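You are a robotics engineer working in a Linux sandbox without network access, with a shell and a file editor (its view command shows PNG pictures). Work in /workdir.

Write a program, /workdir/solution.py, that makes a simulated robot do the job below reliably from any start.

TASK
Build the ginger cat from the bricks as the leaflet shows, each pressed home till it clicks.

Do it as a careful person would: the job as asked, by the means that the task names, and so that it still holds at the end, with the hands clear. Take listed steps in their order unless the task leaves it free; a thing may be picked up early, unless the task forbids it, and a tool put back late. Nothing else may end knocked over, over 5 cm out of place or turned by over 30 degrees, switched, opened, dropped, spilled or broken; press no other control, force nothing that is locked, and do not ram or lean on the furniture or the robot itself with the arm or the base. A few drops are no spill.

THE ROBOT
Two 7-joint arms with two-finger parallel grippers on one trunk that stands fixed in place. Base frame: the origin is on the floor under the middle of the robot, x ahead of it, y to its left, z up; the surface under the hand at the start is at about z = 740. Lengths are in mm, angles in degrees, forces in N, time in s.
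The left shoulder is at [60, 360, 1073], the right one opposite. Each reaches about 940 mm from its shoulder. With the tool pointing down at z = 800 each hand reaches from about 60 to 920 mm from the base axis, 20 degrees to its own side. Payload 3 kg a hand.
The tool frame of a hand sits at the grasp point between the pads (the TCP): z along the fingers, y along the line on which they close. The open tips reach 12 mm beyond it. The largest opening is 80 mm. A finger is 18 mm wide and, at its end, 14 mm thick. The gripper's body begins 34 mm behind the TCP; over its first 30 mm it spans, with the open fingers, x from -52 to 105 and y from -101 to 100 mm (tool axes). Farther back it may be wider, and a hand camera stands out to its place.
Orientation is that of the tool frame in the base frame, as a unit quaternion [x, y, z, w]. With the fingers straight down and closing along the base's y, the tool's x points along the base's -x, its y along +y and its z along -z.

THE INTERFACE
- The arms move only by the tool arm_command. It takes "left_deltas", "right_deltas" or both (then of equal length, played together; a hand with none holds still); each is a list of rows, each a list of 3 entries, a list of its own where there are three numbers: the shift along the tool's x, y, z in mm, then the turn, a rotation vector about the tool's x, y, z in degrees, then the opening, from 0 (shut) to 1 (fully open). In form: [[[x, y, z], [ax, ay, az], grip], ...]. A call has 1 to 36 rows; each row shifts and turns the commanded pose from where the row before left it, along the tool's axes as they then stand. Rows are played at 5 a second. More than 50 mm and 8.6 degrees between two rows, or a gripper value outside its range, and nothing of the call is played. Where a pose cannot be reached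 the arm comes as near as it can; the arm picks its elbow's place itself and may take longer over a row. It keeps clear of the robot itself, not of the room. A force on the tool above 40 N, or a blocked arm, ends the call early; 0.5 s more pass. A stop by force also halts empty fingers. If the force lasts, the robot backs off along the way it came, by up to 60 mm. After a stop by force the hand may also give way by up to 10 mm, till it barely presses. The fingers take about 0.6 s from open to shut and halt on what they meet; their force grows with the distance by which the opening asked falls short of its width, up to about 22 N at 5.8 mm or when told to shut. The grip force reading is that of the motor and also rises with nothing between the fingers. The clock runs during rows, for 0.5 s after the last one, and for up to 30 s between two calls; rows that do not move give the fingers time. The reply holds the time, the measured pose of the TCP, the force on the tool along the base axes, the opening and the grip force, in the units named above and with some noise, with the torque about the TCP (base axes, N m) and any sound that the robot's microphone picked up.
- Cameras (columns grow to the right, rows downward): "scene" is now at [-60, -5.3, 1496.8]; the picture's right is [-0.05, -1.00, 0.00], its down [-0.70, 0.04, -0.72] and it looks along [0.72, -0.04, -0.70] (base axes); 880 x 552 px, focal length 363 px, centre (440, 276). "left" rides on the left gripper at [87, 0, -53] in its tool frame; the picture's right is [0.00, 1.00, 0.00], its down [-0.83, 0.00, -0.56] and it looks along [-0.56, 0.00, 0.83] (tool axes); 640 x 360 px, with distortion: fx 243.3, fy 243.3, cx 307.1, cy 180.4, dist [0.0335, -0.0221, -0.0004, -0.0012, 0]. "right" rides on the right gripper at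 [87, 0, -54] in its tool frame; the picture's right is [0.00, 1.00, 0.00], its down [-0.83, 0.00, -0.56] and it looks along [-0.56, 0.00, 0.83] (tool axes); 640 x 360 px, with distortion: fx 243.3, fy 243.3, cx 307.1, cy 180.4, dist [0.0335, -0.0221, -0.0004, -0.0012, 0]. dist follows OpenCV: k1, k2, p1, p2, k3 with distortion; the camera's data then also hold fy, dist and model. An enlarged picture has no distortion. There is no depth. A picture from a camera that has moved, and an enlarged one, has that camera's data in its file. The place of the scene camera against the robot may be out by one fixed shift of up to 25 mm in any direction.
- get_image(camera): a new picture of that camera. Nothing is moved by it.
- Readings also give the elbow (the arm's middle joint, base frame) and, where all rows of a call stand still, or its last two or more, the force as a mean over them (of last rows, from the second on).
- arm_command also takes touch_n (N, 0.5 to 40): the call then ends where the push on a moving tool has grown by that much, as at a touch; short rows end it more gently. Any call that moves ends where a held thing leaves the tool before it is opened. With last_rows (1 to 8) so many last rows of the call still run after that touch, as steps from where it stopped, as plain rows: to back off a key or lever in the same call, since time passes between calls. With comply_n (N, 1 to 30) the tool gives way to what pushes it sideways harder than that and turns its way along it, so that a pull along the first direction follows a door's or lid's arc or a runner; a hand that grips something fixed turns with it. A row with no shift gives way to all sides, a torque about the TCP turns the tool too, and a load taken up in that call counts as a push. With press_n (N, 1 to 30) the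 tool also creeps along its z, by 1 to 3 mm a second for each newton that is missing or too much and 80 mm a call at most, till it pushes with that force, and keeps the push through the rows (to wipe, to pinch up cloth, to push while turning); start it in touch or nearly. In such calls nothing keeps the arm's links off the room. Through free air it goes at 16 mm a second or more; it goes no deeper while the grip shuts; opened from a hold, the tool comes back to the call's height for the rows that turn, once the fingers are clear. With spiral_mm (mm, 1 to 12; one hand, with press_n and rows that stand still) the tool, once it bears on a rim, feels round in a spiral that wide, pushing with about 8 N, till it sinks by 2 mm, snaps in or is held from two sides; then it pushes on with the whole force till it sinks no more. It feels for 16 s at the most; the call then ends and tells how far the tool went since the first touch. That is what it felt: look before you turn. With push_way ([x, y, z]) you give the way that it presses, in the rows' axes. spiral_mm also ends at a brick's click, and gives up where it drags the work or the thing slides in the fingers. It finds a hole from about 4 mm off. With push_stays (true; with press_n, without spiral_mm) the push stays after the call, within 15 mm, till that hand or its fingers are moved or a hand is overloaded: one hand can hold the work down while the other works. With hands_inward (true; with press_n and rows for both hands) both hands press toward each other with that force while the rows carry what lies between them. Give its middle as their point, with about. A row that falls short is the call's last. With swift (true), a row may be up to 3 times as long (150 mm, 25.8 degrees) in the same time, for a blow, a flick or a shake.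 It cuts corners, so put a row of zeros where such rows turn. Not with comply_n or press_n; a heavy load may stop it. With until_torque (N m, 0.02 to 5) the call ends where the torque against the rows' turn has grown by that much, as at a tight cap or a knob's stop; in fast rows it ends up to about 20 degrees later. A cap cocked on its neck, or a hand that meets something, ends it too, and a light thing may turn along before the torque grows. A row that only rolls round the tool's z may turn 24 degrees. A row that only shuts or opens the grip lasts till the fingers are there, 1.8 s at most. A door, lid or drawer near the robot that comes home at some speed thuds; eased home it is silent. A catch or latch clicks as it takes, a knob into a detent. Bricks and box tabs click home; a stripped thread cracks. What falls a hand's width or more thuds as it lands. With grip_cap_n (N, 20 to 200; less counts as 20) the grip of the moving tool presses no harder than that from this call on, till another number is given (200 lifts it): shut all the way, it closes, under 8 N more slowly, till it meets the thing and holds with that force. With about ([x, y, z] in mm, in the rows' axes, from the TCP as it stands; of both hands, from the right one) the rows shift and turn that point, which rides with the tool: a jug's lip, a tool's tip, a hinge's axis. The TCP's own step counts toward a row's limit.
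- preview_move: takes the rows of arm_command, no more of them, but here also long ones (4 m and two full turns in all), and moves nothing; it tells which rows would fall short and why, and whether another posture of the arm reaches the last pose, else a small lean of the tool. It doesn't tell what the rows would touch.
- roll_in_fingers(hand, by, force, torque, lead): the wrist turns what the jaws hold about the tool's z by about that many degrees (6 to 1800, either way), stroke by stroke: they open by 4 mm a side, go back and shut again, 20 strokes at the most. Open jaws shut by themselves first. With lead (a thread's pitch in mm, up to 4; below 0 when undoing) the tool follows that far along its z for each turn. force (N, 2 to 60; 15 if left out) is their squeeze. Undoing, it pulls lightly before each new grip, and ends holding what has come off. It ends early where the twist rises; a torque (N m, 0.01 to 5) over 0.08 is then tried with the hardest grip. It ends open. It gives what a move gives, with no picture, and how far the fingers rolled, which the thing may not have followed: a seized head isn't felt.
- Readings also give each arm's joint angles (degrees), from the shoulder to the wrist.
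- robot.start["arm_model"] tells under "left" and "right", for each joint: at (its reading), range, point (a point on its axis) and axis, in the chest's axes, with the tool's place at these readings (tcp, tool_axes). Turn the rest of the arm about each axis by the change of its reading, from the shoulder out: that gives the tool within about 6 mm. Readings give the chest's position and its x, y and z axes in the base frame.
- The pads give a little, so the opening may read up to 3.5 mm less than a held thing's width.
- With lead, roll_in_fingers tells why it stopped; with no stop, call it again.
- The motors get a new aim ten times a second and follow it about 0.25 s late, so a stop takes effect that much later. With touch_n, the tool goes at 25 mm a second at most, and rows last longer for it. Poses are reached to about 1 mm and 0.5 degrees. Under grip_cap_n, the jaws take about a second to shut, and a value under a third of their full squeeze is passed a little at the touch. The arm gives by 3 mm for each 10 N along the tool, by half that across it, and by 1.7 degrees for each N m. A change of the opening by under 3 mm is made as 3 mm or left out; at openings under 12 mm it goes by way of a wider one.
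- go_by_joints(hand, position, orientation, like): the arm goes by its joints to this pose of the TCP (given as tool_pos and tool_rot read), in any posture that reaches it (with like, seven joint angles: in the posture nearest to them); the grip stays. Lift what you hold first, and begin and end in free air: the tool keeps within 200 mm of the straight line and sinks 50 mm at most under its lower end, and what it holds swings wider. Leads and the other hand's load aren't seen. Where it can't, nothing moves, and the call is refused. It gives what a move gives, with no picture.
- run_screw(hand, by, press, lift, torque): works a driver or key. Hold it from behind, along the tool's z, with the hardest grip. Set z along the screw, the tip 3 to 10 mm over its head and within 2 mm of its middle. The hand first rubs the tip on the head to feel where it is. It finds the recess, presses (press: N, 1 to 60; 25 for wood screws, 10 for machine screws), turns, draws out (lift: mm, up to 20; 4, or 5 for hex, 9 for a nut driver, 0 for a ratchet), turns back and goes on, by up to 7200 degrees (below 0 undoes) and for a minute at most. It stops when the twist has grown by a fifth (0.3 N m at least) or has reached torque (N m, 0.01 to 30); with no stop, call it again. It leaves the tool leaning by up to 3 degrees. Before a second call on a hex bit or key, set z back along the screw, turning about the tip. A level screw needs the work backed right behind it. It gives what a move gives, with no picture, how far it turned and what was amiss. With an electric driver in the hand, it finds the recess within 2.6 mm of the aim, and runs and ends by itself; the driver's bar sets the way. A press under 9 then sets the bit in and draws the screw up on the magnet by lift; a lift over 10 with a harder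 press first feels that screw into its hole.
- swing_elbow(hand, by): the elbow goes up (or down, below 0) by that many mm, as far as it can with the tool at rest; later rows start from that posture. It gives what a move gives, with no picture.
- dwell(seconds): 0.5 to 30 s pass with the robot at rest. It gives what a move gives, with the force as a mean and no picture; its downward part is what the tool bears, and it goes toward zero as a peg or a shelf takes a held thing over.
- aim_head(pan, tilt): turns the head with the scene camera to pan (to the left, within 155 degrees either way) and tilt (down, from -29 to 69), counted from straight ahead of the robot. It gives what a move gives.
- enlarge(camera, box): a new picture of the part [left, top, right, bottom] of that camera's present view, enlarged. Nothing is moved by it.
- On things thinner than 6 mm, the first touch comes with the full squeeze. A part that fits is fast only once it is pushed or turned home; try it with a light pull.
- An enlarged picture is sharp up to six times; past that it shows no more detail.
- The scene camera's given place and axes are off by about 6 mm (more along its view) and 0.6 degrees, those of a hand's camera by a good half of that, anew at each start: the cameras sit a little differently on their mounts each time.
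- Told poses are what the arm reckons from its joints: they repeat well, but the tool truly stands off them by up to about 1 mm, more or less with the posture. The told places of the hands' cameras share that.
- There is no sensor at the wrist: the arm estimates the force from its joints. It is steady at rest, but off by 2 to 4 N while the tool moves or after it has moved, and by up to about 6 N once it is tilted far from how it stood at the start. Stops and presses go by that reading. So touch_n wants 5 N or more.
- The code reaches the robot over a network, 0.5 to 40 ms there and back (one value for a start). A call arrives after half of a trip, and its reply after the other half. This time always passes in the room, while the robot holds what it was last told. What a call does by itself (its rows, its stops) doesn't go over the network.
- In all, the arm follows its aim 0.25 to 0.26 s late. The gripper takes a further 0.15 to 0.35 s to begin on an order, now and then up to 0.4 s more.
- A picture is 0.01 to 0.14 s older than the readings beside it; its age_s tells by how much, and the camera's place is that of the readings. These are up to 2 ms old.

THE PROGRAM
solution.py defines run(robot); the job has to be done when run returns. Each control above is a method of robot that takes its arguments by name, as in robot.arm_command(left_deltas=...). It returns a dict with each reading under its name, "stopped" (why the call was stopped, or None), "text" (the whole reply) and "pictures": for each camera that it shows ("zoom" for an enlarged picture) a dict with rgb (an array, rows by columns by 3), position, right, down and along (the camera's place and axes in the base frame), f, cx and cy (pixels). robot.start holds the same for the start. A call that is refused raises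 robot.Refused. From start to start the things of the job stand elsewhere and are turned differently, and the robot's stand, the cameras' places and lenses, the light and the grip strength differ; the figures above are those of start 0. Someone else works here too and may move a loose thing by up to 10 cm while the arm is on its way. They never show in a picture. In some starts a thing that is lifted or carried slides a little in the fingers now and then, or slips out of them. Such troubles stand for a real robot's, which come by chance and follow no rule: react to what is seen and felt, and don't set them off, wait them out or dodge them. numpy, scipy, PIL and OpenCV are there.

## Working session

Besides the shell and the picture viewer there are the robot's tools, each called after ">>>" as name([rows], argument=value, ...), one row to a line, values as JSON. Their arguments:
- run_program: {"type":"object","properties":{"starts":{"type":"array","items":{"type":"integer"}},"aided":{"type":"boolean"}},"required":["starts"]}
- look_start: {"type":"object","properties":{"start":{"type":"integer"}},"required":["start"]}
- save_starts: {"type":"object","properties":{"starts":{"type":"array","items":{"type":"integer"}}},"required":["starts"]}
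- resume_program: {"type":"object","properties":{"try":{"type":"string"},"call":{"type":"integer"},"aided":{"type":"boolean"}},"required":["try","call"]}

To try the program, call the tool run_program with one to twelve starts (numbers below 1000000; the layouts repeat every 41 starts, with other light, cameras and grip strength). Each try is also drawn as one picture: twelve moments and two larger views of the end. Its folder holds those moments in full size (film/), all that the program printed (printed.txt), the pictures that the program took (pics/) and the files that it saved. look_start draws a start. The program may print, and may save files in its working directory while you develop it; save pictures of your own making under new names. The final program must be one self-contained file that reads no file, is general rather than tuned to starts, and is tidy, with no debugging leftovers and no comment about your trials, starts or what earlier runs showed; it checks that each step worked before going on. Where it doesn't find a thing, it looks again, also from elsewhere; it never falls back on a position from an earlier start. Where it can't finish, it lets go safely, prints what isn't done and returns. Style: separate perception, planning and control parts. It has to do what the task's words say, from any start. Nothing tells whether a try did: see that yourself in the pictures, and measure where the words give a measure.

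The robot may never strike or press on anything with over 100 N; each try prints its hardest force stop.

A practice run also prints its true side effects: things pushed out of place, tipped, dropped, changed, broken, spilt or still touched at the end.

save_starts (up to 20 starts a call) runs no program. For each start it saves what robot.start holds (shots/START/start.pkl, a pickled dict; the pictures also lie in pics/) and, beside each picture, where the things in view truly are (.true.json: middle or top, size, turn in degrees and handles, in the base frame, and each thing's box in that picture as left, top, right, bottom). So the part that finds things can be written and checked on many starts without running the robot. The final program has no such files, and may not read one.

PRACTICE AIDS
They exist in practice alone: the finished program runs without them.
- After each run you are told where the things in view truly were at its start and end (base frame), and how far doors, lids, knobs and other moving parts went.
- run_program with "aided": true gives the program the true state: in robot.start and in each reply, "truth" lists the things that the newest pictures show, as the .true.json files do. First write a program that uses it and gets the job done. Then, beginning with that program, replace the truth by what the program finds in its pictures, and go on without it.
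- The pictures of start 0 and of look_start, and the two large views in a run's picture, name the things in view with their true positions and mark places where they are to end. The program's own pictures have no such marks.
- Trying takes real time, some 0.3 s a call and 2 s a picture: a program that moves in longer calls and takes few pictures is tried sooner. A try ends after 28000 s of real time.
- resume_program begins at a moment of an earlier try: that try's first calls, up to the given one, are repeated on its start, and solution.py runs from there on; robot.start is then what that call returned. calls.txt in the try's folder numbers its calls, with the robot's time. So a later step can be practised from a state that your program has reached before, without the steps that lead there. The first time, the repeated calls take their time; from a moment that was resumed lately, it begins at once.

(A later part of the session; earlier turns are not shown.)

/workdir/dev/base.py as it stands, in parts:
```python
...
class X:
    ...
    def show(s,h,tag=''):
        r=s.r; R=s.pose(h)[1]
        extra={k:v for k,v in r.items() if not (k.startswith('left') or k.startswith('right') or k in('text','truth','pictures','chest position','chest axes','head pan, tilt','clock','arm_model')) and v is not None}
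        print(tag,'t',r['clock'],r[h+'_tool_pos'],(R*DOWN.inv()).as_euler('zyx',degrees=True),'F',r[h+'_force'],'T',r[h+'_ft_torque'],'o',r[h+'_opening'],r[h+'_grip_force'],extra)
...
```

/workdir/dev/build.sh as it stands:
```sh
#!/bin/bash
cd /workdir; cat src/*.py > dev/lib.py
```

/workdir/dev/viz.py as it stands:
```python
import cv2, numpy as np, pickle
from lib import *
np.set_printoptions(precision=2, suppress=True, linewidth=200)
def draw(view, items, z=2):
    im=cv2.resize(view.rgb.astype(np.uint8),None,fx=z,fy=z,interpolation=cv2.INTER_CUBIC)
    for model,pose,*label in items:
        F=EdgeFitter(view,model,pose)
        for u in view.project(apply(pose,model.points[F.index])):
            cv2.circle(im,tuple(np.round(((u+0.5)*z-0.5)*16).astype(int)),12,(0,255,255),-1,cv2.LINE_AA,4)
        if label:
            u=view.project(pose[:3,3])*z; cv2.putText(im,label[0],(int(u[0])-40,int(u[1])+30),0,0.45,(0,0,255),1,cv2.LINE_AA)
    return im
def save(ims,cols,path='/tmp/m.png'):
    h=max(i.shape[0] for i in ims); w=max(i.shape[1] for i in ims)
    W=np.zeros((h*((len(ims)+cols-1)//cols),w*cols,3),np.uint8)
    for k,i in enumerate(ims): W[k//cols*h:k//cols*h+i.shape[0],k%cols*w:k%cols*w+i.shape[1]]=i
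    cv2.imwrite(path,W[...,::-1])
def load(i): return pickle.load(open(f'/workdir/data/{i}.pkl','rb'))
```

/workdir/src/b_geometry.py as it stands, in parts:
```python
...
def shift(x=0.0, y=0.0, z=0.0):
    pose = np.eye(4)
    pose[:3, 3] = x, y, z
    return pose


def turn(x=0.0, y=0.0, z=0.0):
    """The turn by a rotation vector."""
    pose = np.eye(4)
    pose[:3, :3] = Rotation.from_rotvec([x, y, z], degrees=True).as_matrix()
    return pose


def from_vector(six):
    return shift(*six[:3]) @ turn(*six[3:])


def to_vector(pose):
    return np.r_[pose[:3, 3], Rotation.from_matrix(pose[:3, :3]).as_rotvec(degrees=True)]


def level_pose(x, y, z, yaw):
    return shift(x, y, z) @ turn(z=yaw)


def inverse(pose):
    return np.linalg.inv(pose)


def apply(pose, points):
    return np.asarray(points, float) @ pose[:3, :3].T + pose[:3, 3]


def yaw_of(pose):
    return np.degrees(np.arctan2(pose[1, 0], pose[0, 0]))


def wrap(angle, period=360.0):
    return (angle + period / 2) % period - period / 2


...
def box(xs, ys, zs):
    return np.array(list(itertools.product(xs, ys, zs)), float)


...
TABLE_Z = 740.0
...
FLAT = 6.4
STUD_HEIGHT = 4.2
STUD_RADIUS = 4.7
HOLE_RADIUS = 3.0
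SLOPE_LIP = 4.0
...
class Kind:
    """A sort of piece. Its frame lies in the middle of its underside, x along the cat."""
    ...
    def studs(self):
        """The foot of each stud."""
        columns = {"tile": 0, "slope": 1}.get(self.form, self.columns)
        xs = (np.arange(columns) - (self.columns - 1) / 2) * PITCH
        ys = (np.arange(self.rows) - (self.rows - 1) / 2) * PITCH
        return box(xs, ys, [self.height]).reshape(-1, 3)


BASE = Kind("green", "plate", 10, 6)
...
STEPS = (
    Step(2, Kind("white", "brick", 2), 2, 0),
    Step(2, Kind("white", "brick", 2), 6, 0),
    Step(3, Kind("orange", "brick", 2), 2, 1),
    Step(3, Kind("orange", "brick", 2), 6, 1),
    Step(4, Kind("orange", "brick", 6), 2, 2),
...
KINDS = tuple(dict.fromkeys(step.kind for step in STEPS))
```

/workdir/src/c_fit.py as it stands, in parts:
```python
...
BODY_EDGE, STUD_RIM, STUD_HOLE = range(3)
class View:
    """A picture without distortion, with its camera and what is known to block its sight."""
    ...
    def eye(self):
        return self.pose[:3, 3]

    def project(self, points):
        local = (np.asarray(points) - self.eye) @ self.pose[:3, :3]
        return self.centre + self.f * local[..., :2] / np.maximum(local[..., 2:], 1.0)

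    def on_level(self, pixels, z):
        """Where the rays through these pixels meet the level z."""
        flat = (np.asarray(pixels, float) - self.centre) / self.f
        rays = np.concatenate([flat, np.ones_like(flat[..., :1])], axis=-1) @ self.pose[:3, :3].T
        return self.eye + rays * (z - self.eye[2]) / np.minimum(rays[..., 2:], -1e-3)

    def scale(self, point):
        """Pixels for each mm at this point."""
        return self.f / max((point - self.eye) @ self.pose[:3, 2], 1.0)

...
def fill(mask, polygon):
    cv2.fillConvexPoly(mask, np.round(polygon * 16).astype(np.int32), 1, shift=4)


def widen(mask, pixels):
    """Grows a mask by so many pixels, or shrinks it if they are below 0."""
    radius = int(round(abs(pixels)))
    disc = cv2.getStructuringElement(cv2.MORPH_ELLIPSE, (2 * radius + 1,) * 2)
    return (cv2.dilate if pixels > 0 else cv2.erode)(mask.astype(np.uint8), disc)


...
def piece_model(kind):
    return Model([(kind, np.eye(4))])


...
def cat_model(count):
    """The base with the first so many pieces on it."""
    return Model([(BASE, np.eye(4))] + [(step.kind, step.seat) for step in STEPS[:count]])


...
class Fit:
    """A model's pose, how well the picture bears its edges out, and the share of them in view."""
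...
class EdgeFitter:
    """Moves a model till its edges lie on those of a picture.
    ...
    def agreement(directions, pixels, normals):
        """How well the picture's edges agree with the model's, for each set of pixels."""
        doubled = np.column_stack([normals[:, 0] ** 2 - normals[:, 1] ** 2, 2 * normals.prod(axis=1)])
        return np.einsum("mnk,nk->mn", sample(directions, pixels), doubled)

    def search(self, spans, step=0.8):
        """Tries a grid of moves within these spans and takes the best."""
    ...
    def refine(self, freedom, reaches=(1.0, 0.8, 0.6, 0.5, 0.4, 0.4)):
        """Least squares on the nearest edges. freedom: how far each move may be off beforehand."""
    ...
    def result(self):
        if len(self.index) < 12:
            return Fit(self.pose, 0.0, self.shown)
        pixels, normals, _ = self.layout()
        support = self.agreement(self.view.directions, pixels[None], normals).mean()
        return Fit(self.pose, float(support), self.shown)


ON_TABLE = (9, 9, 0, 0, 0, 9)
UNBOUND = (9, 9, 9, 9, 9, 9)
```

View /tmp/m.png

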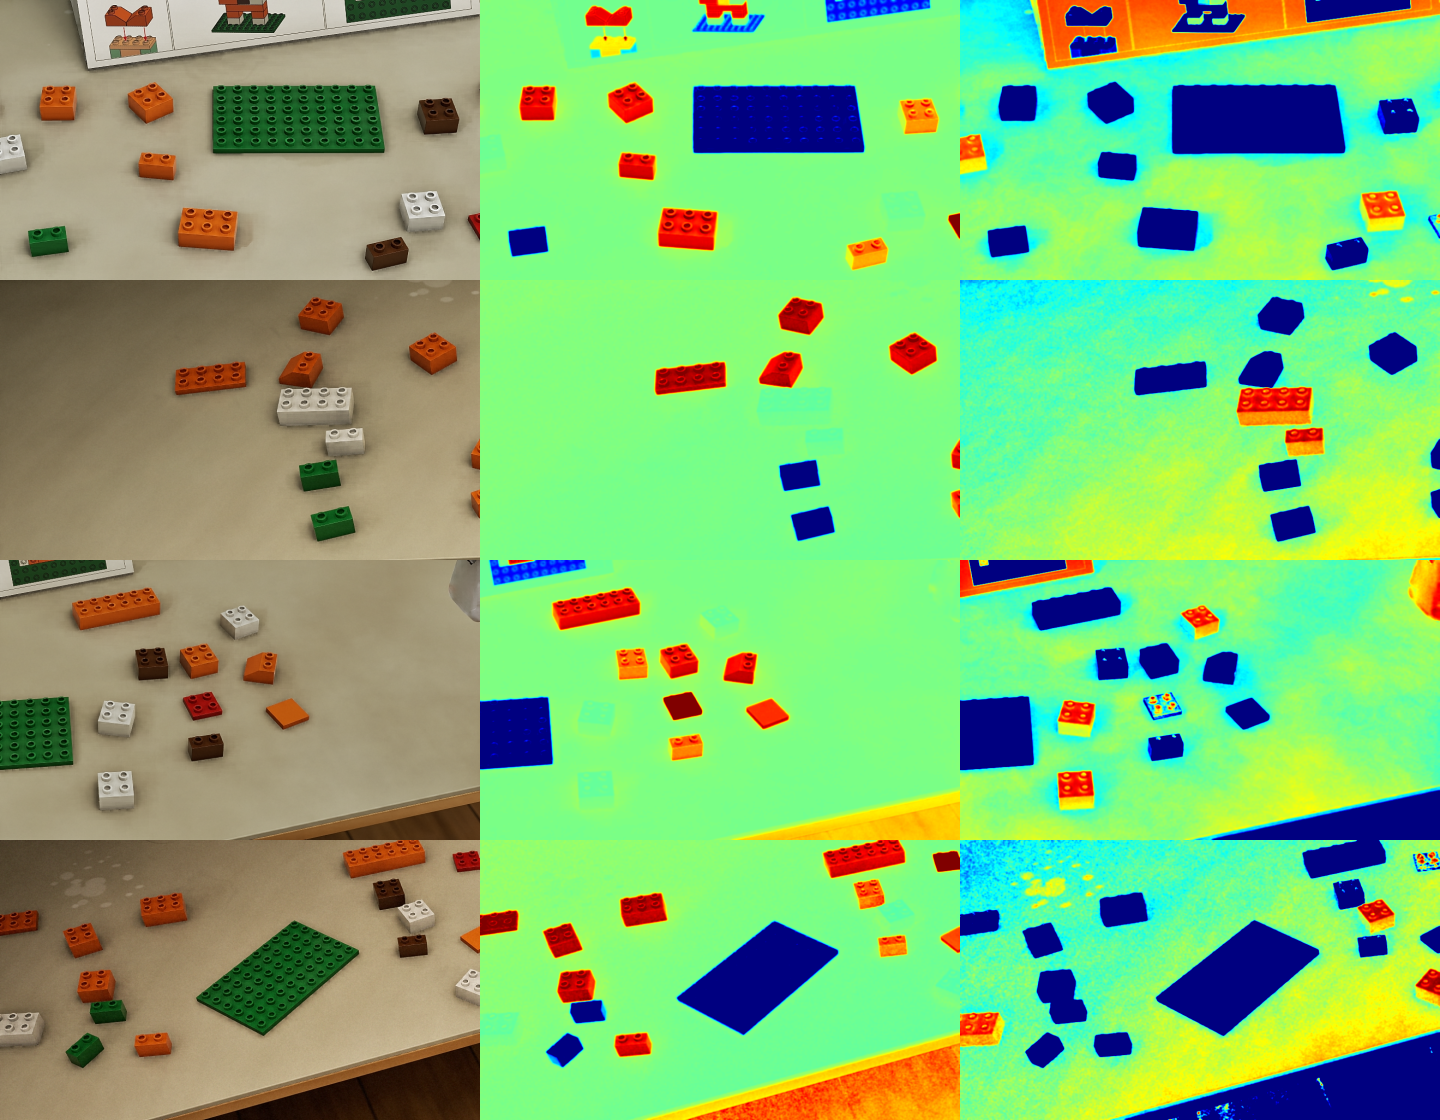

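View /tmp/m2.png

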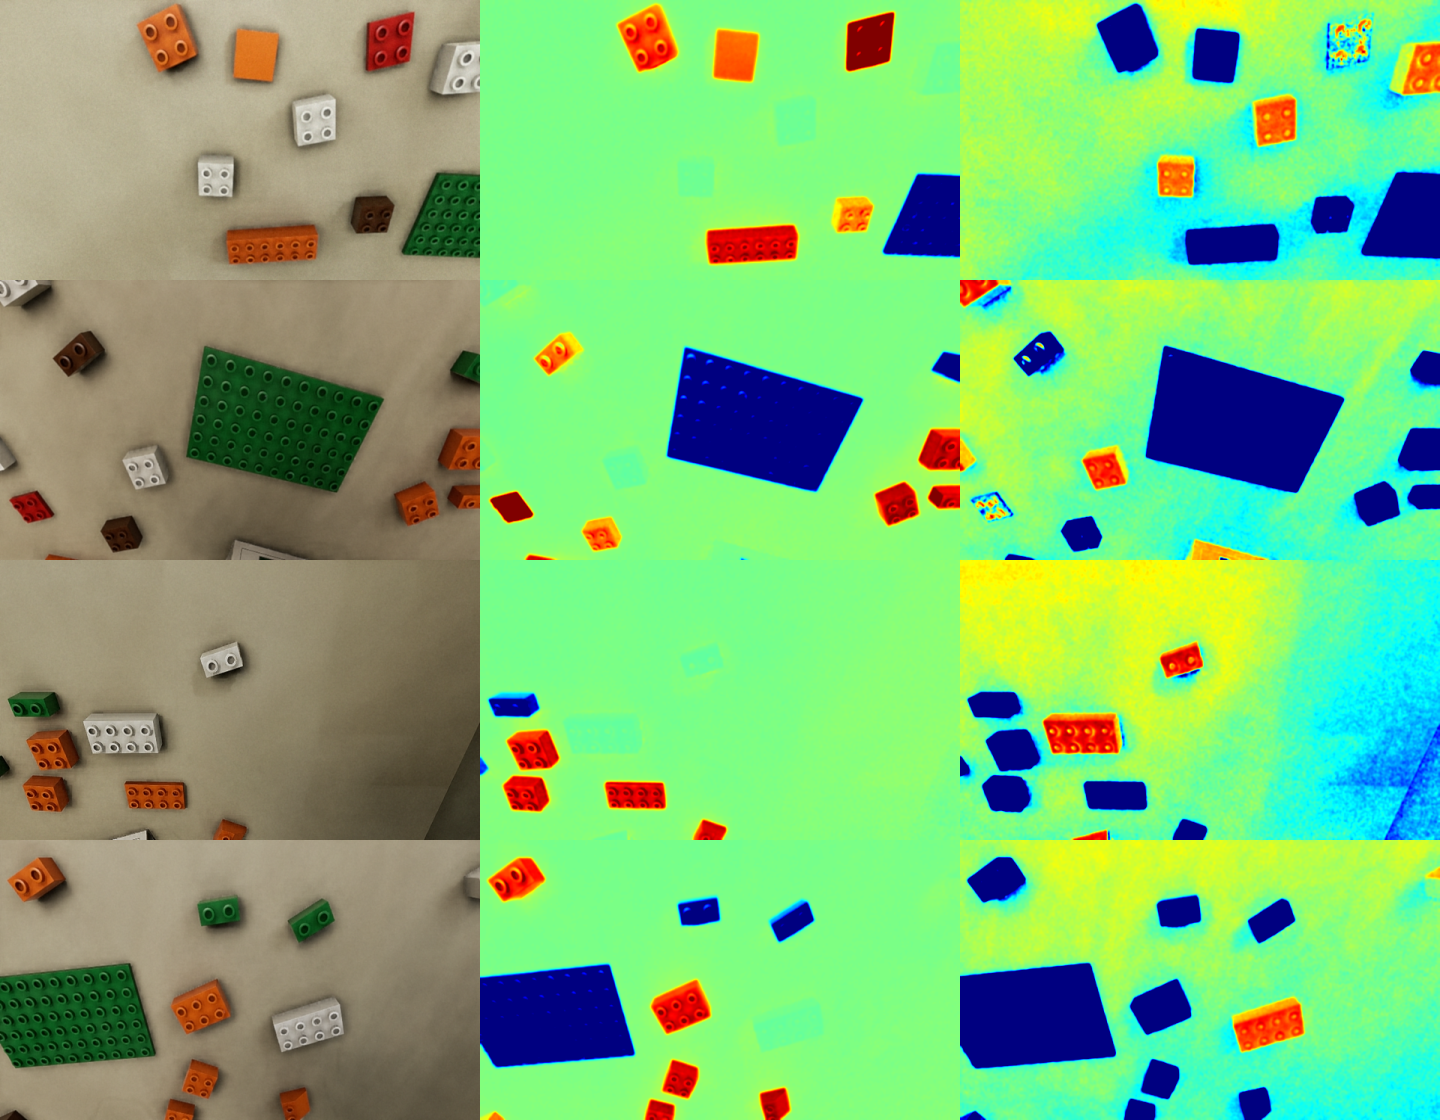

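```bash
cd /workdir; python3 - <<'EOF'
import re
p='src/b_geometry.py'; s=open(p).read()
s=s.replace('STUD_RADIUS = 4.7','STUD_RADIUS = 4.6').replace('HOLE_RADIUS = 3.0','HOLE_RADIUS = 2.87')
open(p,'w').write(s)
p='src/c_fit.py'; s=open(p).read()
s=s.replace('''        support = self.agreement(self.view.directions, pixels[None], normals).mean()
        return Fit(self.pose, float(support), self.shown)''','''        agreement = self.agreement(self.view.directions, pixels[None], normals)[0]
        body = self.model.sort[self.index] == BODY_EDGE
        support = np.mean([agreement[group].mean() for group in (body, ~body) if group.sum() >= 6])
        return Fit(self.pose, float(support), self.shown)''')
open(p,'w').write(s)
EOF
cat > src/d_detect.py <<'EOF'


# ======================================================================================
# Perception: finding the pieces, the base and the leaflet
# ======================================================================================

FAMILY = {"white": "white", "green": "green", "orange": "warm", "red": "warm", "brown": "warm"}


class Colours:
    """A picture's pixels sorted by their colour against that of the table round them."""

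    def __init__(self, view):
        logs = np.log(cv2.GaussianBlur(view.rgb, (0, 0), 1.2) + 6)
        tones = np.dstack([logs[..., 0] - logs[..., 1], logs[..., 2] - logs[..., 1], logs[..., 0]])
        plain = (np.abs(tones[..., 0] - 0.08) < 0.16) & (np.abs(tones[..., 1] + 0.22) < 0.2)
        plain &= view.rgb.max(axis=2) > 45
        typical = np.median(tones[plain], axis=0) if plain.any() else np.array([0.08, -0.22, 5.0])
        bare = plain & np.all(np.abs(tones - typical)[..., :2] < (0.1, 0.11), axis=2)
        reach = 25 * view.scale(view.on_level(view.size / 2, TABLE_Z))
        for _ in range(2):
            self.tones = tones - self._spread(tones, bare, typical, reach)
            bare &= self.tones[..., 1] < 0.025
        red, blue, light = self.tones.transpose(2, 0, 1)
        self.table = self._largest_hull(bare)
        self.masks = {"warm": red > 0.22, "green": red < -0.25,
                      "white": (np.abs(red) < 0.2) & (blue > 0.06) & (light > -0.9)}

    @staticmethod
    def _spread(tones, bare, typical, reach, thin=8):
        """The table's tones, carried over the things that lie on it."""
        weighted = np.dstack([tones * bare[..., None], bare]).astype(np.float32)
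        small = cv2.resize(weighted, None, fx=1 / thin, fy=1 / thin, interpolation=cv2.INTER_AREA)
        small = cv2.GaussianBlur(small, (0, 0), max(reach / thin, 1.0))
        mean = (small[..., :3] + 1e-3 * typical) / (small[..., 3:] + 1e-3)
        return cv2.resize(mean.astype(np.float32), tones.shape[1::-1])

    @staticmethod
    def _largest_hull(mask):
        hull = np.zeros(mask.shape, np.uint8)
        for blob in blobs(widen(mask, -2), 1)[:1]:
            fill(hull, cv2.convexHull(cv2.findNonZero(blob.astype(np.uint8)))[:, 0])
        return hull > 0

    def name(self, region):
        """The colour of a region of the picture."""
        if not region.any():
            return None
        red, blue, light = np.median(self.tones[region], axis=0)
        if red < -0.2:
            return "green"
        if red < 0.15:
            return "white" if blue > 0.03 else None
        if light < -0.5 and red < 1.0:
            return "brown"
        return "red" if red > 0.7 and blue > -0.35 * red else "orange"


def blobs(mask, least):
    """The connected parts of a mask with at least so many pixels, the largest first."""
    _, labels, stats, _ = cv2.connectedComponentsWithStats(mask.astype(np.uint8))
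    areas = stats[1:, cv2.CC_STAT_AREA]
    return [labels == 1 + i for i in np.argsort(-areas)[:40] if areas[i] >= least]


def centre_of(blob):
    return np.argwhere(blob).mean(axis=0)[::-1]


@dataclass(eq=False)
class Piece:
    """A loose piece where it was last seen."""
    kind: Kind
    pose: np.ndarray
    support: float = 0.0

    @property
    def corners(self):
        return apply(self.pose, piece_model(self.kind).corners)


class Silhouettes:
    """Lays the outlines of models over one blob of a picture."""

    def __init__(self, view, blob, unknown, z, margin):
        self.view, self.z = view, z
        self.spot = view.on_level(centre_of(blob), z + FLAT)
        self.zoom = min(1.0, 0.9 / view.scale(self.spot))
        pad = int(margin * view.scale(self.spot))
        rows, columns = np.nonzero(blob)
        self.origin = np.array([columns.min(), rows.min()]) - pad
        worth = np.pad(np.where(blob, 1, np.where(unknown, 0, -1)).astype(np.float32), pad)
        worth = worth[rows.min():rows.max() + 2 * pad + 1, columns.min():columns.max() + 2 * pad + 1]
        self.worth = cv2.resize(worth, None, fx=self.zoom, fy=self.zoom, interpolation=cv2.INTER_AREA)

    def best(self, model, rest):
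        """The score and the pose of the best place for a model that rests in this way."""
        pose = shift(*self.spot[:2], self.z) @ rest
        middle = apply(pose, model.middle)
        outline = self.view.outline(apply(pose, model.corners)) * self.zoom
        low = np.floor(outline.min(axis=0))
        size = (np.ceil(outline.max(axis=0)) - low + 1).astype(int)[::-1]
        if np.any(size > self.worth.shape):
            return -np.inf, pose
        stamp = np.zeros(size, np.uint8)
        fill(stamp, outline - low)
        _, score, _, at = cv2.minMaxLoc(cv2.matchTemplate(self.worth, stamp.astype(np.float32), cv2.TM_CCORR))
        pixel = self.view.project(middle) + self.origin + (np.array(at) - low) / self.zoom
        return score, shift(*(self.view.on_level(pixel, middle[2]) - middle)) @ pose

    def ranked(self, model, rests, count):
        return sorted((self.best(model, rest) for rest in rests), key=lambda found: -found[0])[:count]


def upright(period, step=9):
    return [turn(z=yaw) for yaw in range(0, period, step)]


def explain_blob(view, colours, blob, unknown, family):
    """The piece that best accounts for a blob, or for a part of it."""
    shapes = {(kind.form, kind.columns): kind for kind in KINDS if FAMILY[kind.colour] == family}
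    silhouettes = Silhouettes(view, blob, unknown, TABLE_Z, 30)
    guesses = [(score, kind, pose) for kind in shapes.values()
               for score, pose in silhouettes.ranked(piece_model(kind), upright(kind.period), 4 if kind.period > 180 else 2)]
    top = max(score for score, _, _ in guesses)
    best, best_merit = None, 0.0
    for score, shape, pose in guesses:
        if score < 0.62 * top:
            continue
        fit = EdgeFitter(view, piece_model(shape), pose).search((3, 3, 0, 0, 0, 8)).refine(ON_TABLE).result()
        region = view.mask([apply(fit.pose, shape.body.corners)])
        kind = Kind(colours.name(region & ~unknown), shape.form, shape.columns)
        inside, outside = (region & blob).sum(), (region & ~blob & ~unknown).sum()
        merit = fit.support + 0.5 * (inside - outside) * silhouettes.zoom ** 2 / top
        if kind in KINDS and fit.support > 0.45 and fit.shown > 0.6 and inside > 1.5 * outside and merit > best_merit:
            best, best_merit = Piece(kind, fit.pose, fit.support), merit
    return best


def find_pieces(view, known=(), wanted=lambda spot: True):
    """The loose pieces in a picture. known: corner sets of other things that it may show."""
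    colours = Colours(view)
    unknown = view.mask([solid.corners for solid in view.blockers] + list(known), 2)
    pieces = []
    for family, mask in colours.masks.items():
        queue = blobs(widen(widen(mask & ~unknown, -1), 1), 60)
        while queue:
            blob = queue.pop()
            spot = view.on_level(centre_of(blob), TABLE_Z + FLAT)
            area = blob.sum() / view.scale(spot) ** 2
            if not (200 < area < 12000 and wanted(spot) and colours.table[blob].mean() > 0.3):
                continue
            piece = explain_blob(view, colours, blob, unknown, family)
            if piece:
                pieces.append(piece)
                taken = view.mask([piece.corners], view.scale(spot))
                unknown |= taken
                queue += blobs(widen(widen(blob & ~taken, -2), 2), 60)
    return pieces


def cat_corners(pose, count):
    """The corners of the base and of each piece on it, with their studs."""
    seats = [(BASE, np.eye(4))] + [(step.kind, step.seat) for step in STEPS[:count]]
    return [apply(pose @ seat, piece_model(kind).corners) for kind, seat in seats]


def find_base(view, count=0, height_doubt=0.0):
    """The base with so many pieces on it, wherever it is in the picture, or None."""
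    colours = Colours(view)
    coloured = colours.masks["warm"] | colours.masks["white"] if count else False
    unknown = view.mask([solid.corners for solid in view.blockers], 2) | coloured
    green = colours.masks["green"]
    model, fits = cat_model(count), []
    for blob in blobs(widen(widen(widen(green, 3), -6), 3), 200)[:3]:
        area = blob.sum() / view.scale(view.on_level(centre_of(blob), TABLE_Z)) ** 2
        if area < 2500:
            continue
        silhouettes = Silhouettes(view, blob | green, unknown, TABLE_Z, 10)
        for _, pose in silhouettes.ranked(cat_model(0), upright(180, 3), 2):
            for flip in (0, 180) if count else (0,):
                fitter = EdgeFitter(view, model, pose @ turn(z=flip))
                fitter.search((7, 7, height_doubt, 0, 0, 2), 1.2)
                fits.append(fitter.refine(UNBOUND if height_doubt else ON_TABLE, (1.2, 1, 1, 0.8, 0.6, 0.5, 0.4)).result())
    best = max(fits, key=lambda fit: fit.support, default=None)
    return best if best and best.support > 0.55 and best.shown > 0.5 else None
EOF
sed -i 's/silhouettes = Silhouettes(view, blob | green, unknown, TABLE_Z, 10)/silhouettes = Silhouettes(view, blob, unknown | green, TABLE_Z, 90)/' src/d_detect.py
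cat > src/e_calib.py <<'EOF'


# ======================================================================================
# Perception: the cameras' true places
# ======================================================================================

def solve_camera(sightings, doubt, base=None):
    """A camera's correction and the base's pose, from where the base seemed to be in some views.

    sightings: pairs of the camera's told pose and the base's pose in the camera's frame.
    doubt: how far the camera's place (mm) and axes (degrees) may be off.
    """
    marks = box((-80, 80), (-48, 48), [FLAT])
    first = base if base is not None else sightings[0][0] @ sightings[0][1]

    def unpack(values):
        placed = level_pose(*first[:2, 3] + values[6:8], TABLE_Z + values[8], yaw_of(first) + values[9])
        return from_vector(values[:6]), placed if base is None else base

    def misfit(values):
        correction, placed = unpack(values)
        errors = [apply(told @ correction @ seen, marks) - apply(placed, marks) for told, seen in sightings]
        return np.r_[np.ravel(errors) / 0.5, values / np.r_[np.repeat(doubt, 3), 50, 50, 1.0, 50]]

    solution = least_squares(misfit, np.zeros(10))
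    return *unpack(solution.x), 0.5 * np.sqrt(np.mean(solution.fun[:-10] ** 2))


def facing_like(pose, reference):
    """The bare base looks the same when turned half round; this picks the nearer of the two."""
    return pose if abs(wrap(yaw_of(pose) - yaw_of(reference))) < 90 else pose @ turn(z=180)
EOF
dev/build.sh; cd dev; cat > t3.py <<'EOF'
from viz import *
import lib,time,sys
lib.PIXEL_SHIFT=float(sys.argv[1])
cal={}
for s in (0,1,2,3,4,5,7,10):
    D=load(f'a{s}'); t=D['start']['truth'][0]; P0=level_pose(*t['centre'][:2],740,t['yaw']); base=None
    for h in ('right','left','scene'):
        S=[];sup=[]; t0=time.time()
        for d in D['data'][1:2] if h=='scene' else D['data']:
            if d['cam']!=h or d['tag']=='survey': continue
            v=View(d['pic']); f=find_base(v,0,30 if h=='scene' else 10)
            sup.append(f.support if f else 0)
            if f: S.append((v.told,inverse(v.pose)@facing_like(f.pose,P0)))
        if not S: print(s,h,'none'); continue
        c,b,rms=solve_camera(S,(15,0.6) if h=='scene' else (3.5,0.4),base)
        base=b; cal[s,h]=c; cal[s,'base']=b
        print(s,h,to_vector(c),to_vector(inverse(P0)@b)[[0,1,2,5]] if h=='right' else '','rms %.2f t %.1f'%(rms,time.time()-t0),np.array(sup))
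pickle.dump(cal,open('../data/cal.pkl','wb'))
EOF
python3 t3.py 0.5
```

```text
0 right [-2.21 -6.8   5.13  0.08 -0.15 -0.32] [-2.04 -0.01  1.23  0.63] rms 3.05 t 2.5 [0.89 0.88 0.86 0.71 0.85 0.84 0.87]
0 left [11.64  9.56 -0.67 -0.18 -1.65  2.78]  rms 6.85 t 1.0 [0.88 0.75 0.81]
0 scene [ -5.22 -10.16 -22.02   0.13  -0.69  -0.23]  rms 0.05 t 0.8 [0.89]
1 right [ -1.46  14.69 -15.11  -0.1    1.16  -2.03] [-2.76  0.94 22.46  2.17] rms 6.60 t 2.7 [0.88 0.87 0.86 0.81 0.89 0.59 0.85]
1 left [ 12.41  18.75 -17.14  -0.44  -1.35   1.93]  rms 7.60 t 1.1 [0.86 0.72 0.8 ]
1 scene [ 22.87 -22.97 -20.89   0.51  -1.43  -1.36]  rms 0.16 t 1.4 [0.88]
2 right [ -3.29   2.05 -14.31   0.87   0.73  -1.76] [-1.83 -1.06 15.6   1.96] rms 3.82 t 2.6 [0.87 0.86 0.61 0.69 0.86 0.68 0.85]
2 left [ 5.14 13.14 -5.77 -0.14 -0.59  0.92]  rms 4.35 t 1.0 [0.82 0.67 0.77]
2 scene [ 13.84  -5.53 -30.87   0.05  -1.29  -0.93]  rms 0.12 t 0.7 [0.86]
3 right [ 1.93  1.04 -2.31  0.06  0.3  -1.44] [-2.87 -0.97  8.36  1.17] rms 3.00 t 2.5 [0.88 0.87 0.86 0.66 0.81 0.   0.86]
3 left [ 8.07 13.3  -7.62 -0.01 -1.45  1.7 ]  rms 7.64 t 1.1 [0.85 0.74 0.81]
3 scene [ 11.23 -17.65  -3.2    0.38  -0.47  -1.09]  rms 0.08 t 1.3 [0.88]
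4 right [ 1.29  1.19  4.28 -0.13  0.4  -0.  ] [ 0.39 -1.26 -0.32 -0.48] rms 0.19 t 2.4 [0.86 0.82 0.87 0.86 0.78 0.   0.85]
4 left [ 9.47  8.49  0.57 -0.33 -1.69  3.24]  rms 7.62 t 1.0 [0.86 0.71 0.82]
4 scene [  7.79  -7.91 -16.69   0.1    0.12   0.15]  rms 0.03 t 0.7 [0.88]
5 right [-3.95  4.93 -1.88 -1.05 -0.31 -1.79] [ 3.52  1.76 -4.71  2.09] rms 4.02 t 2.4 [0.   0.84 0.56 0.74 0.7  0.   0.67]
5 left [12.25  6.83 11.82 -0.1  -1.5   2.79]  rms 7.66 t 1.0 [0.86 0.77 0.85]
5 scene [ 27.99 -11.74  -0.95   0.11  -0.99  -1.11]  rms 0.13 t 0.8 [0.87]
7 right [-4.17  0.33 -1.32 -0.03  0.73 -1.39] [-4.41 -0.21  7.67  2.1 ] rms 2.94 t 2.5 [0.89 0.88 0.88 0.73 0.85 0.   0.87]
7 left [ 2.19  5.85 -2.4   0.36 -0.23  0.39]  rms 4.45 t 1.0 [0.85 0.73 0.81]
7 scene [ 14.81 -13.26 -24.39  -0.23  -1.48  -1.26]  rms 0.16 t 0.7 [0.85]
10 right [-0.63  0.26  7.18 -0.31 -0.25 -0.36] [-4.    1.48 -5.46  0.67] rms 2.79 t 2.5 [0.85 0.79 0.76 0.83 0.86 0.   0.78]
10 left [-0.94 -7.24  6.3   0.21  0.63 -0.11]  rms 1.02 t 1.0 [0.87 0.82 0.79]
10 scene [ -0.56   4.69 -10.12  -0.21  -0.35  -0.22]  rms 0.02 t 0.7 [0.84]
```

```bash
cd /workdir && ls -la . src dev data && cat src/a_head.py src/b_geometry.py
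```

```text
.:
total 40
drwxr-xr-x  9 agent agent 4096 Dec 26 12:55 .
drwxr-xr-x 22 root  root  4096 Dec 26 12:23 ..
drwxr-xr-x  2 agent agent 4096 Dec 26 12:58 data
drwxr-xr-x  3 agent agent 4096 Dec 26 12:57 dev
drwxr-xr-x  2 agent agent 4096 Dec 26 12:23 pics
drwxr-xr-x 19 agent agent 4096 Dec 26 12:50 runs
drwxr-xr-x 22 agent agent 4096 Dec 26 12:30 shots
-rw-r--r--  1 agent agent 1788 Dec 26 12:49 solution.py
drwxr-xr-x  2 agent agent 4096 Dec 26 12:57 src
drwxr-xr-x  3 agent agent 4096 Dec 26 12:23 start0

data:
total 143632
drwxr-xr-x 2 agent agent     4096 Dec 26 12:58 .
drwxr-xr-x 9 agent agent     4096 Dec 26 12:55 ..
-rw-r--r-- 1 agent agent 18380383 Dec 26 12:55 a0.pkl
-rw-r--r-- 1 agent agent 18380346 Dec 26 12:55 a1.pkl
-rw-r--r-- 1 agent agent 18380402 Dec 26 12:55 a10.pkl
-rw-r--r-- 1 agent agent 18380270 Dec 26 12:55 a2.pkl
-rw-r--r-- 1 agent agent 18380297 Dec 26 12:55 a3.pkl
-rw-r--r-- 1 agent agent 18380374 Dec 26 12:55 a4.pkl
-rw-r--r-- 1 agent agent 18380365 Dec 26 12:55 a5.pkl
-rw-r--r-- 1 agent agent 18380303 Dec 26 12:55 a7.pkl
-rw-r--r-- 1 agent agent     5456 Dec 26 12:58 cal.pkl

dev:
total 72
drwxr-xr-x 3 agent agent  4096 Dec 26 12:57 .
drwxr-xr-x 9 agent agent  4096 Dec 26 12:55 ..
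drwxr-xr-x 2 agent agent  4096 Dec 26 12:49 __pycache__
-rw-r--r-- 1 agent agent  2565 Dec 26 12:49 base.py
-rwxr-xr-x 1 agent agent    51 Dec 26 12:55 build.sh
-rw-r--r-- 1 agent agent 29396 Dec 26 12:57 lib.py
-rw-r--r-- 1 agent agent   416 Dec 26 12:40 mont.py
-rw-r--r-- 1 agent agent  1060 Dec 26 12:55 t1.py
-rw-r--r-- 1 agent agent   694 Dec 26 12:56 t2.py
-rw-r--r-- 1 agent agent   956 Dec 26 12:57 t3.py
-rw-r--r-- 1 agent agent  1004 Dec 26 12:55 viz.py

src:
total 48
drwxr-xr-x 2 agent agent  4096 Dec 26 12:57 .
drwxr-xr-x 9 agent agent  4096 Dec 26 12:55 ..
-rw-r--r-- 1 agent agent   491 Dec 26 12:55 a_head.py
-rw-r--r-- 1 agent agent  6219 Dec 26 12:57 b_geometry.py
-rw-r--r-- 1 agent agent 12232 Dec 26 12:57 c_fit.py
-rw-r--r-- 1 agent agent  8957 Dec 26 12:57 d_detect.py
-rw-r--r-- 1 agent agent  1497 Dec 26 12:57 e_calib.py
"""Builds the leaflet's ginger cat on the green base plate.

Parts of this file: geometry and the leaflet's model, perception, planning, control, the job.
Lengths are in mm, angles in degrees, forces in N. Poses are 4 x 4 matrices in the base frame.
"""
import itertools
from dataclasses import dataclass
from functools import lru_cache

import cv2
import numpy as np
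from scipy.optimize import least_squares
from scipy.spatial import ConvexHull
from scipy.spatial.transform import Rotation


# ======================================================================================
# Geometry
# ======================================================================================

def shift(x=0.0, y=0.0, z=0.0):
    pose = np.eye(4)
    pose[:3, 3] = x, y, z
    return pose


def turn(x=0.0, y=0.0, z=0.0):
    """The turn by a rotation vector."""
    pose = np.eye(4)
    pose[:3, :3] = Rotation.from_rotvec([x, y, z], degrees=True).as_matrix()
    return pose


def from_vector(six):
    return shift(*six[:3]) @ turn(*six[3:])


def to_vector(pose):
    return np.r_[pose[:3, 3], Rotation.from_matrix(pose[:3, :3]).as_rotvec(degrees=True)]


def level_pose(x, y, z, yaw):
    return shift(x, y, z) @ turn(z=yaw)


def inverse(pose):
    return np.linalg.inv(pose)


def apply(pose, points):
    return np.asarray(points, float) @ pose[:3, :3].T + pose[:3, 3]


def yaw_of(pose):
    return np.degrees(np.arctan2(pose[1, 0], pose[0, 0]))


def wrap(angle, period=360.0):
    return (angle + period / 2) % period - period / 2


def gap(first, second):
    """The level distance between two poses."""
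    return float(np.linalg.norm(first[:2, 3] - second[:2, 3]))


def box(xs, ys, zs):
    return np.array(list(itertools.product(xs, ys, zs)), float)


class Solid:
    """A convex body, given by its corners."""

    def __init__(self, corners, planes=None):
        self.corners = np.asarray(corners, float)
        if planes is None:
            planes = np.unique(ConvexHull(self.corners).equations.round(6), axis=0)
        self.planes = planes

    def moved(self, pose):
        return Solid(apply(pose, self.corners), self.planes @ inverse(pose))

    def heights(self, points):
        """How far each point lies outside each face."""
        return points @ self.planes[:, :3].T + self.planes[:, 3]

    def distance(self, points):
        """A lower bound of each point's distance from the body; below 0 inside it."""
        return self.heights(points).max(axis=-1)

    def hides(self, points, eye, skin=0.15):
        """Which points have this body between them and the eye."""
        start = self.heights(points) + skin
        rate = self.heights(eye) + skin - start
        crossing = -start / np.where(np.abs(rate) < 1e-9, 1e-9, rate)
        enters = np.where(rate < 0, crossing, 0.0).max(axis=1)
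        leaves = np.where(rate >= 0, crossing, 1.0).min(axis=1)
        return np.maximum(enters, 0.0) < np.minimum(leaves, 1.0)

    def edges(self):
        """Each edge as its two ends and the normals of its two faces."""
        on_face = np.abs(self.heights(self.corners)) < 1e-3
        for i, j in itertools.combinations(range(len(self.corners)), 2):
            faces = np.flatnonzero(on_face[i] & on_face[j])
            if len(faces) == 2:
                yield self.corners[i], self.corners[j], *self.planes[faces, :3]


# ======================================================================================
# The bricks and the leaflet's model
# ======================================================================================

TABLE_Z = 740.0
PITCH = 16.0
PLAY = 0.1
BRICK = 19.2
FLAT = 6.4
STUD_HEIGHT = 4.2
STUD_RADIUS = 4.6
HOLE_RADIUS = 2.87
SLOPE_LIP = 4.0


@dataclass(frozen=True)
class Kind:
    """A sort of piece. Its frame lies in the middle of its underside, x along the cat."""
    colour: str
    form: str
    columns: int
    rows: int = 2

    def __str__(self):
        return "{} {}x{} {}".format(self.colour, *sorted((self.rows, self.columns)), self.form)

    @property
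    def height(self):
        return BRICK if self.form in ("brick", "slope") else FLAT

    @property
    def half(self):
        return np.array([self.columns, self.rows]) * PITCH / 2 - PLAY

    @property
    def period(self):
        """The smallest turn after which the piece looks the same."""
        return 360 if self.form == "slope" else 90 if self.columns == self.rows else 180

    @property
    @lru_cache(maxsize=None)
    def body(self):
        x, y = self.half
        if self.form != "slope":
            return Solid(box((-x, x), (-y, y), (0, self.height)))
        side = [(-x, 0), (x, 0), (x, SLOPE_LIP), (0, BRICK), (-x, BRICK)]
        return Solid([(along, across, up) for along, up in side for across in (-y, y)])

    @property
    def studs(self):
        """The foot of each stud."""
        columns = {"tile": 0, "slope": 1}.get(self.form, self.columns)
        xs = (np.arange(columns) - (self.columns - 1) / 2) * PITCH
        ys = (np.arange(self.rows) - (self.rows - 1) / 2) * PITCH
        return box(xs, ys, [self.height]).reshape(-1, 3)


BASE = Kind("green", "plate", 10, 6)


@dataclass(frozen=True)
class Step:
    """One piece of the leaflet: its first column on the base, and how high it stands on it."""
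    number: int
    kind: Kind
    column: int
    bricks_below: int
    flats_below: int = 0
    yaw: int = 0

    @property
    def seat(self):
        """The piece's pose in the frame of the base."""
        along = (self.column + (self.kind.columns - BASE.columns) / 2) * PITCH
        up = self.bricks_below * BRICK + (1 + self.flats_below) * FLAT
        return level_pose(along, 0, up, self.yaw)


STEPS = (
    Step(2, Kind("white", "brick", 2), 2, 0),
    Step(2, Kind("white", "brick", 2), 6, 0),
    Step(3, Kind("orange", "brick", 2), 2, 1),
    Step(3, Kind("orange", "brick", 2), 6, 1),
    Step(4, Kind("orange", "brick", 6), 2, 2),
    Step(5, Kind("white", "brick", 2), 6, 3),
    Step(5, Kind("brown", "brick", 2), 4, 3),
    Step(5, Kind("orange", "brick", 3), 1, 3),
    Step(6, Kind("red", "plate", 2), 6, 4),
    Step(6, Kind("orange", "tile", 2), 3, 4),
    Step(7, Kind("white", "brick", 4), 5, 4, 1),
    Step(7, Kind("brown", "brick", 1), 1, 4),
    Step(8, Kind("orange", "brick", 2), 6, 5, 1),
    Step(8, Kind("orange", "brick", 1), 1, 5),
    Step(9, Kind("white", "brick", 1), 1, 6),
    Step(9, Kind("green", "brick", 1), 5, 5, 1),
    Step(9, Kind("green", "brick", 1), 8, 5, 1),
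    Step(10, Kind("orange", "plate", 4), 5, 6, 1),
    Step(11, Kind("orange", "slope", 2), 5, 6, 2),
    Step(11, Kind("orange", "slope", 2), 7, 6, 2, 180),
)
KINDS = tuple(dict.fromkeys(step.kind for step in STEPS))
```

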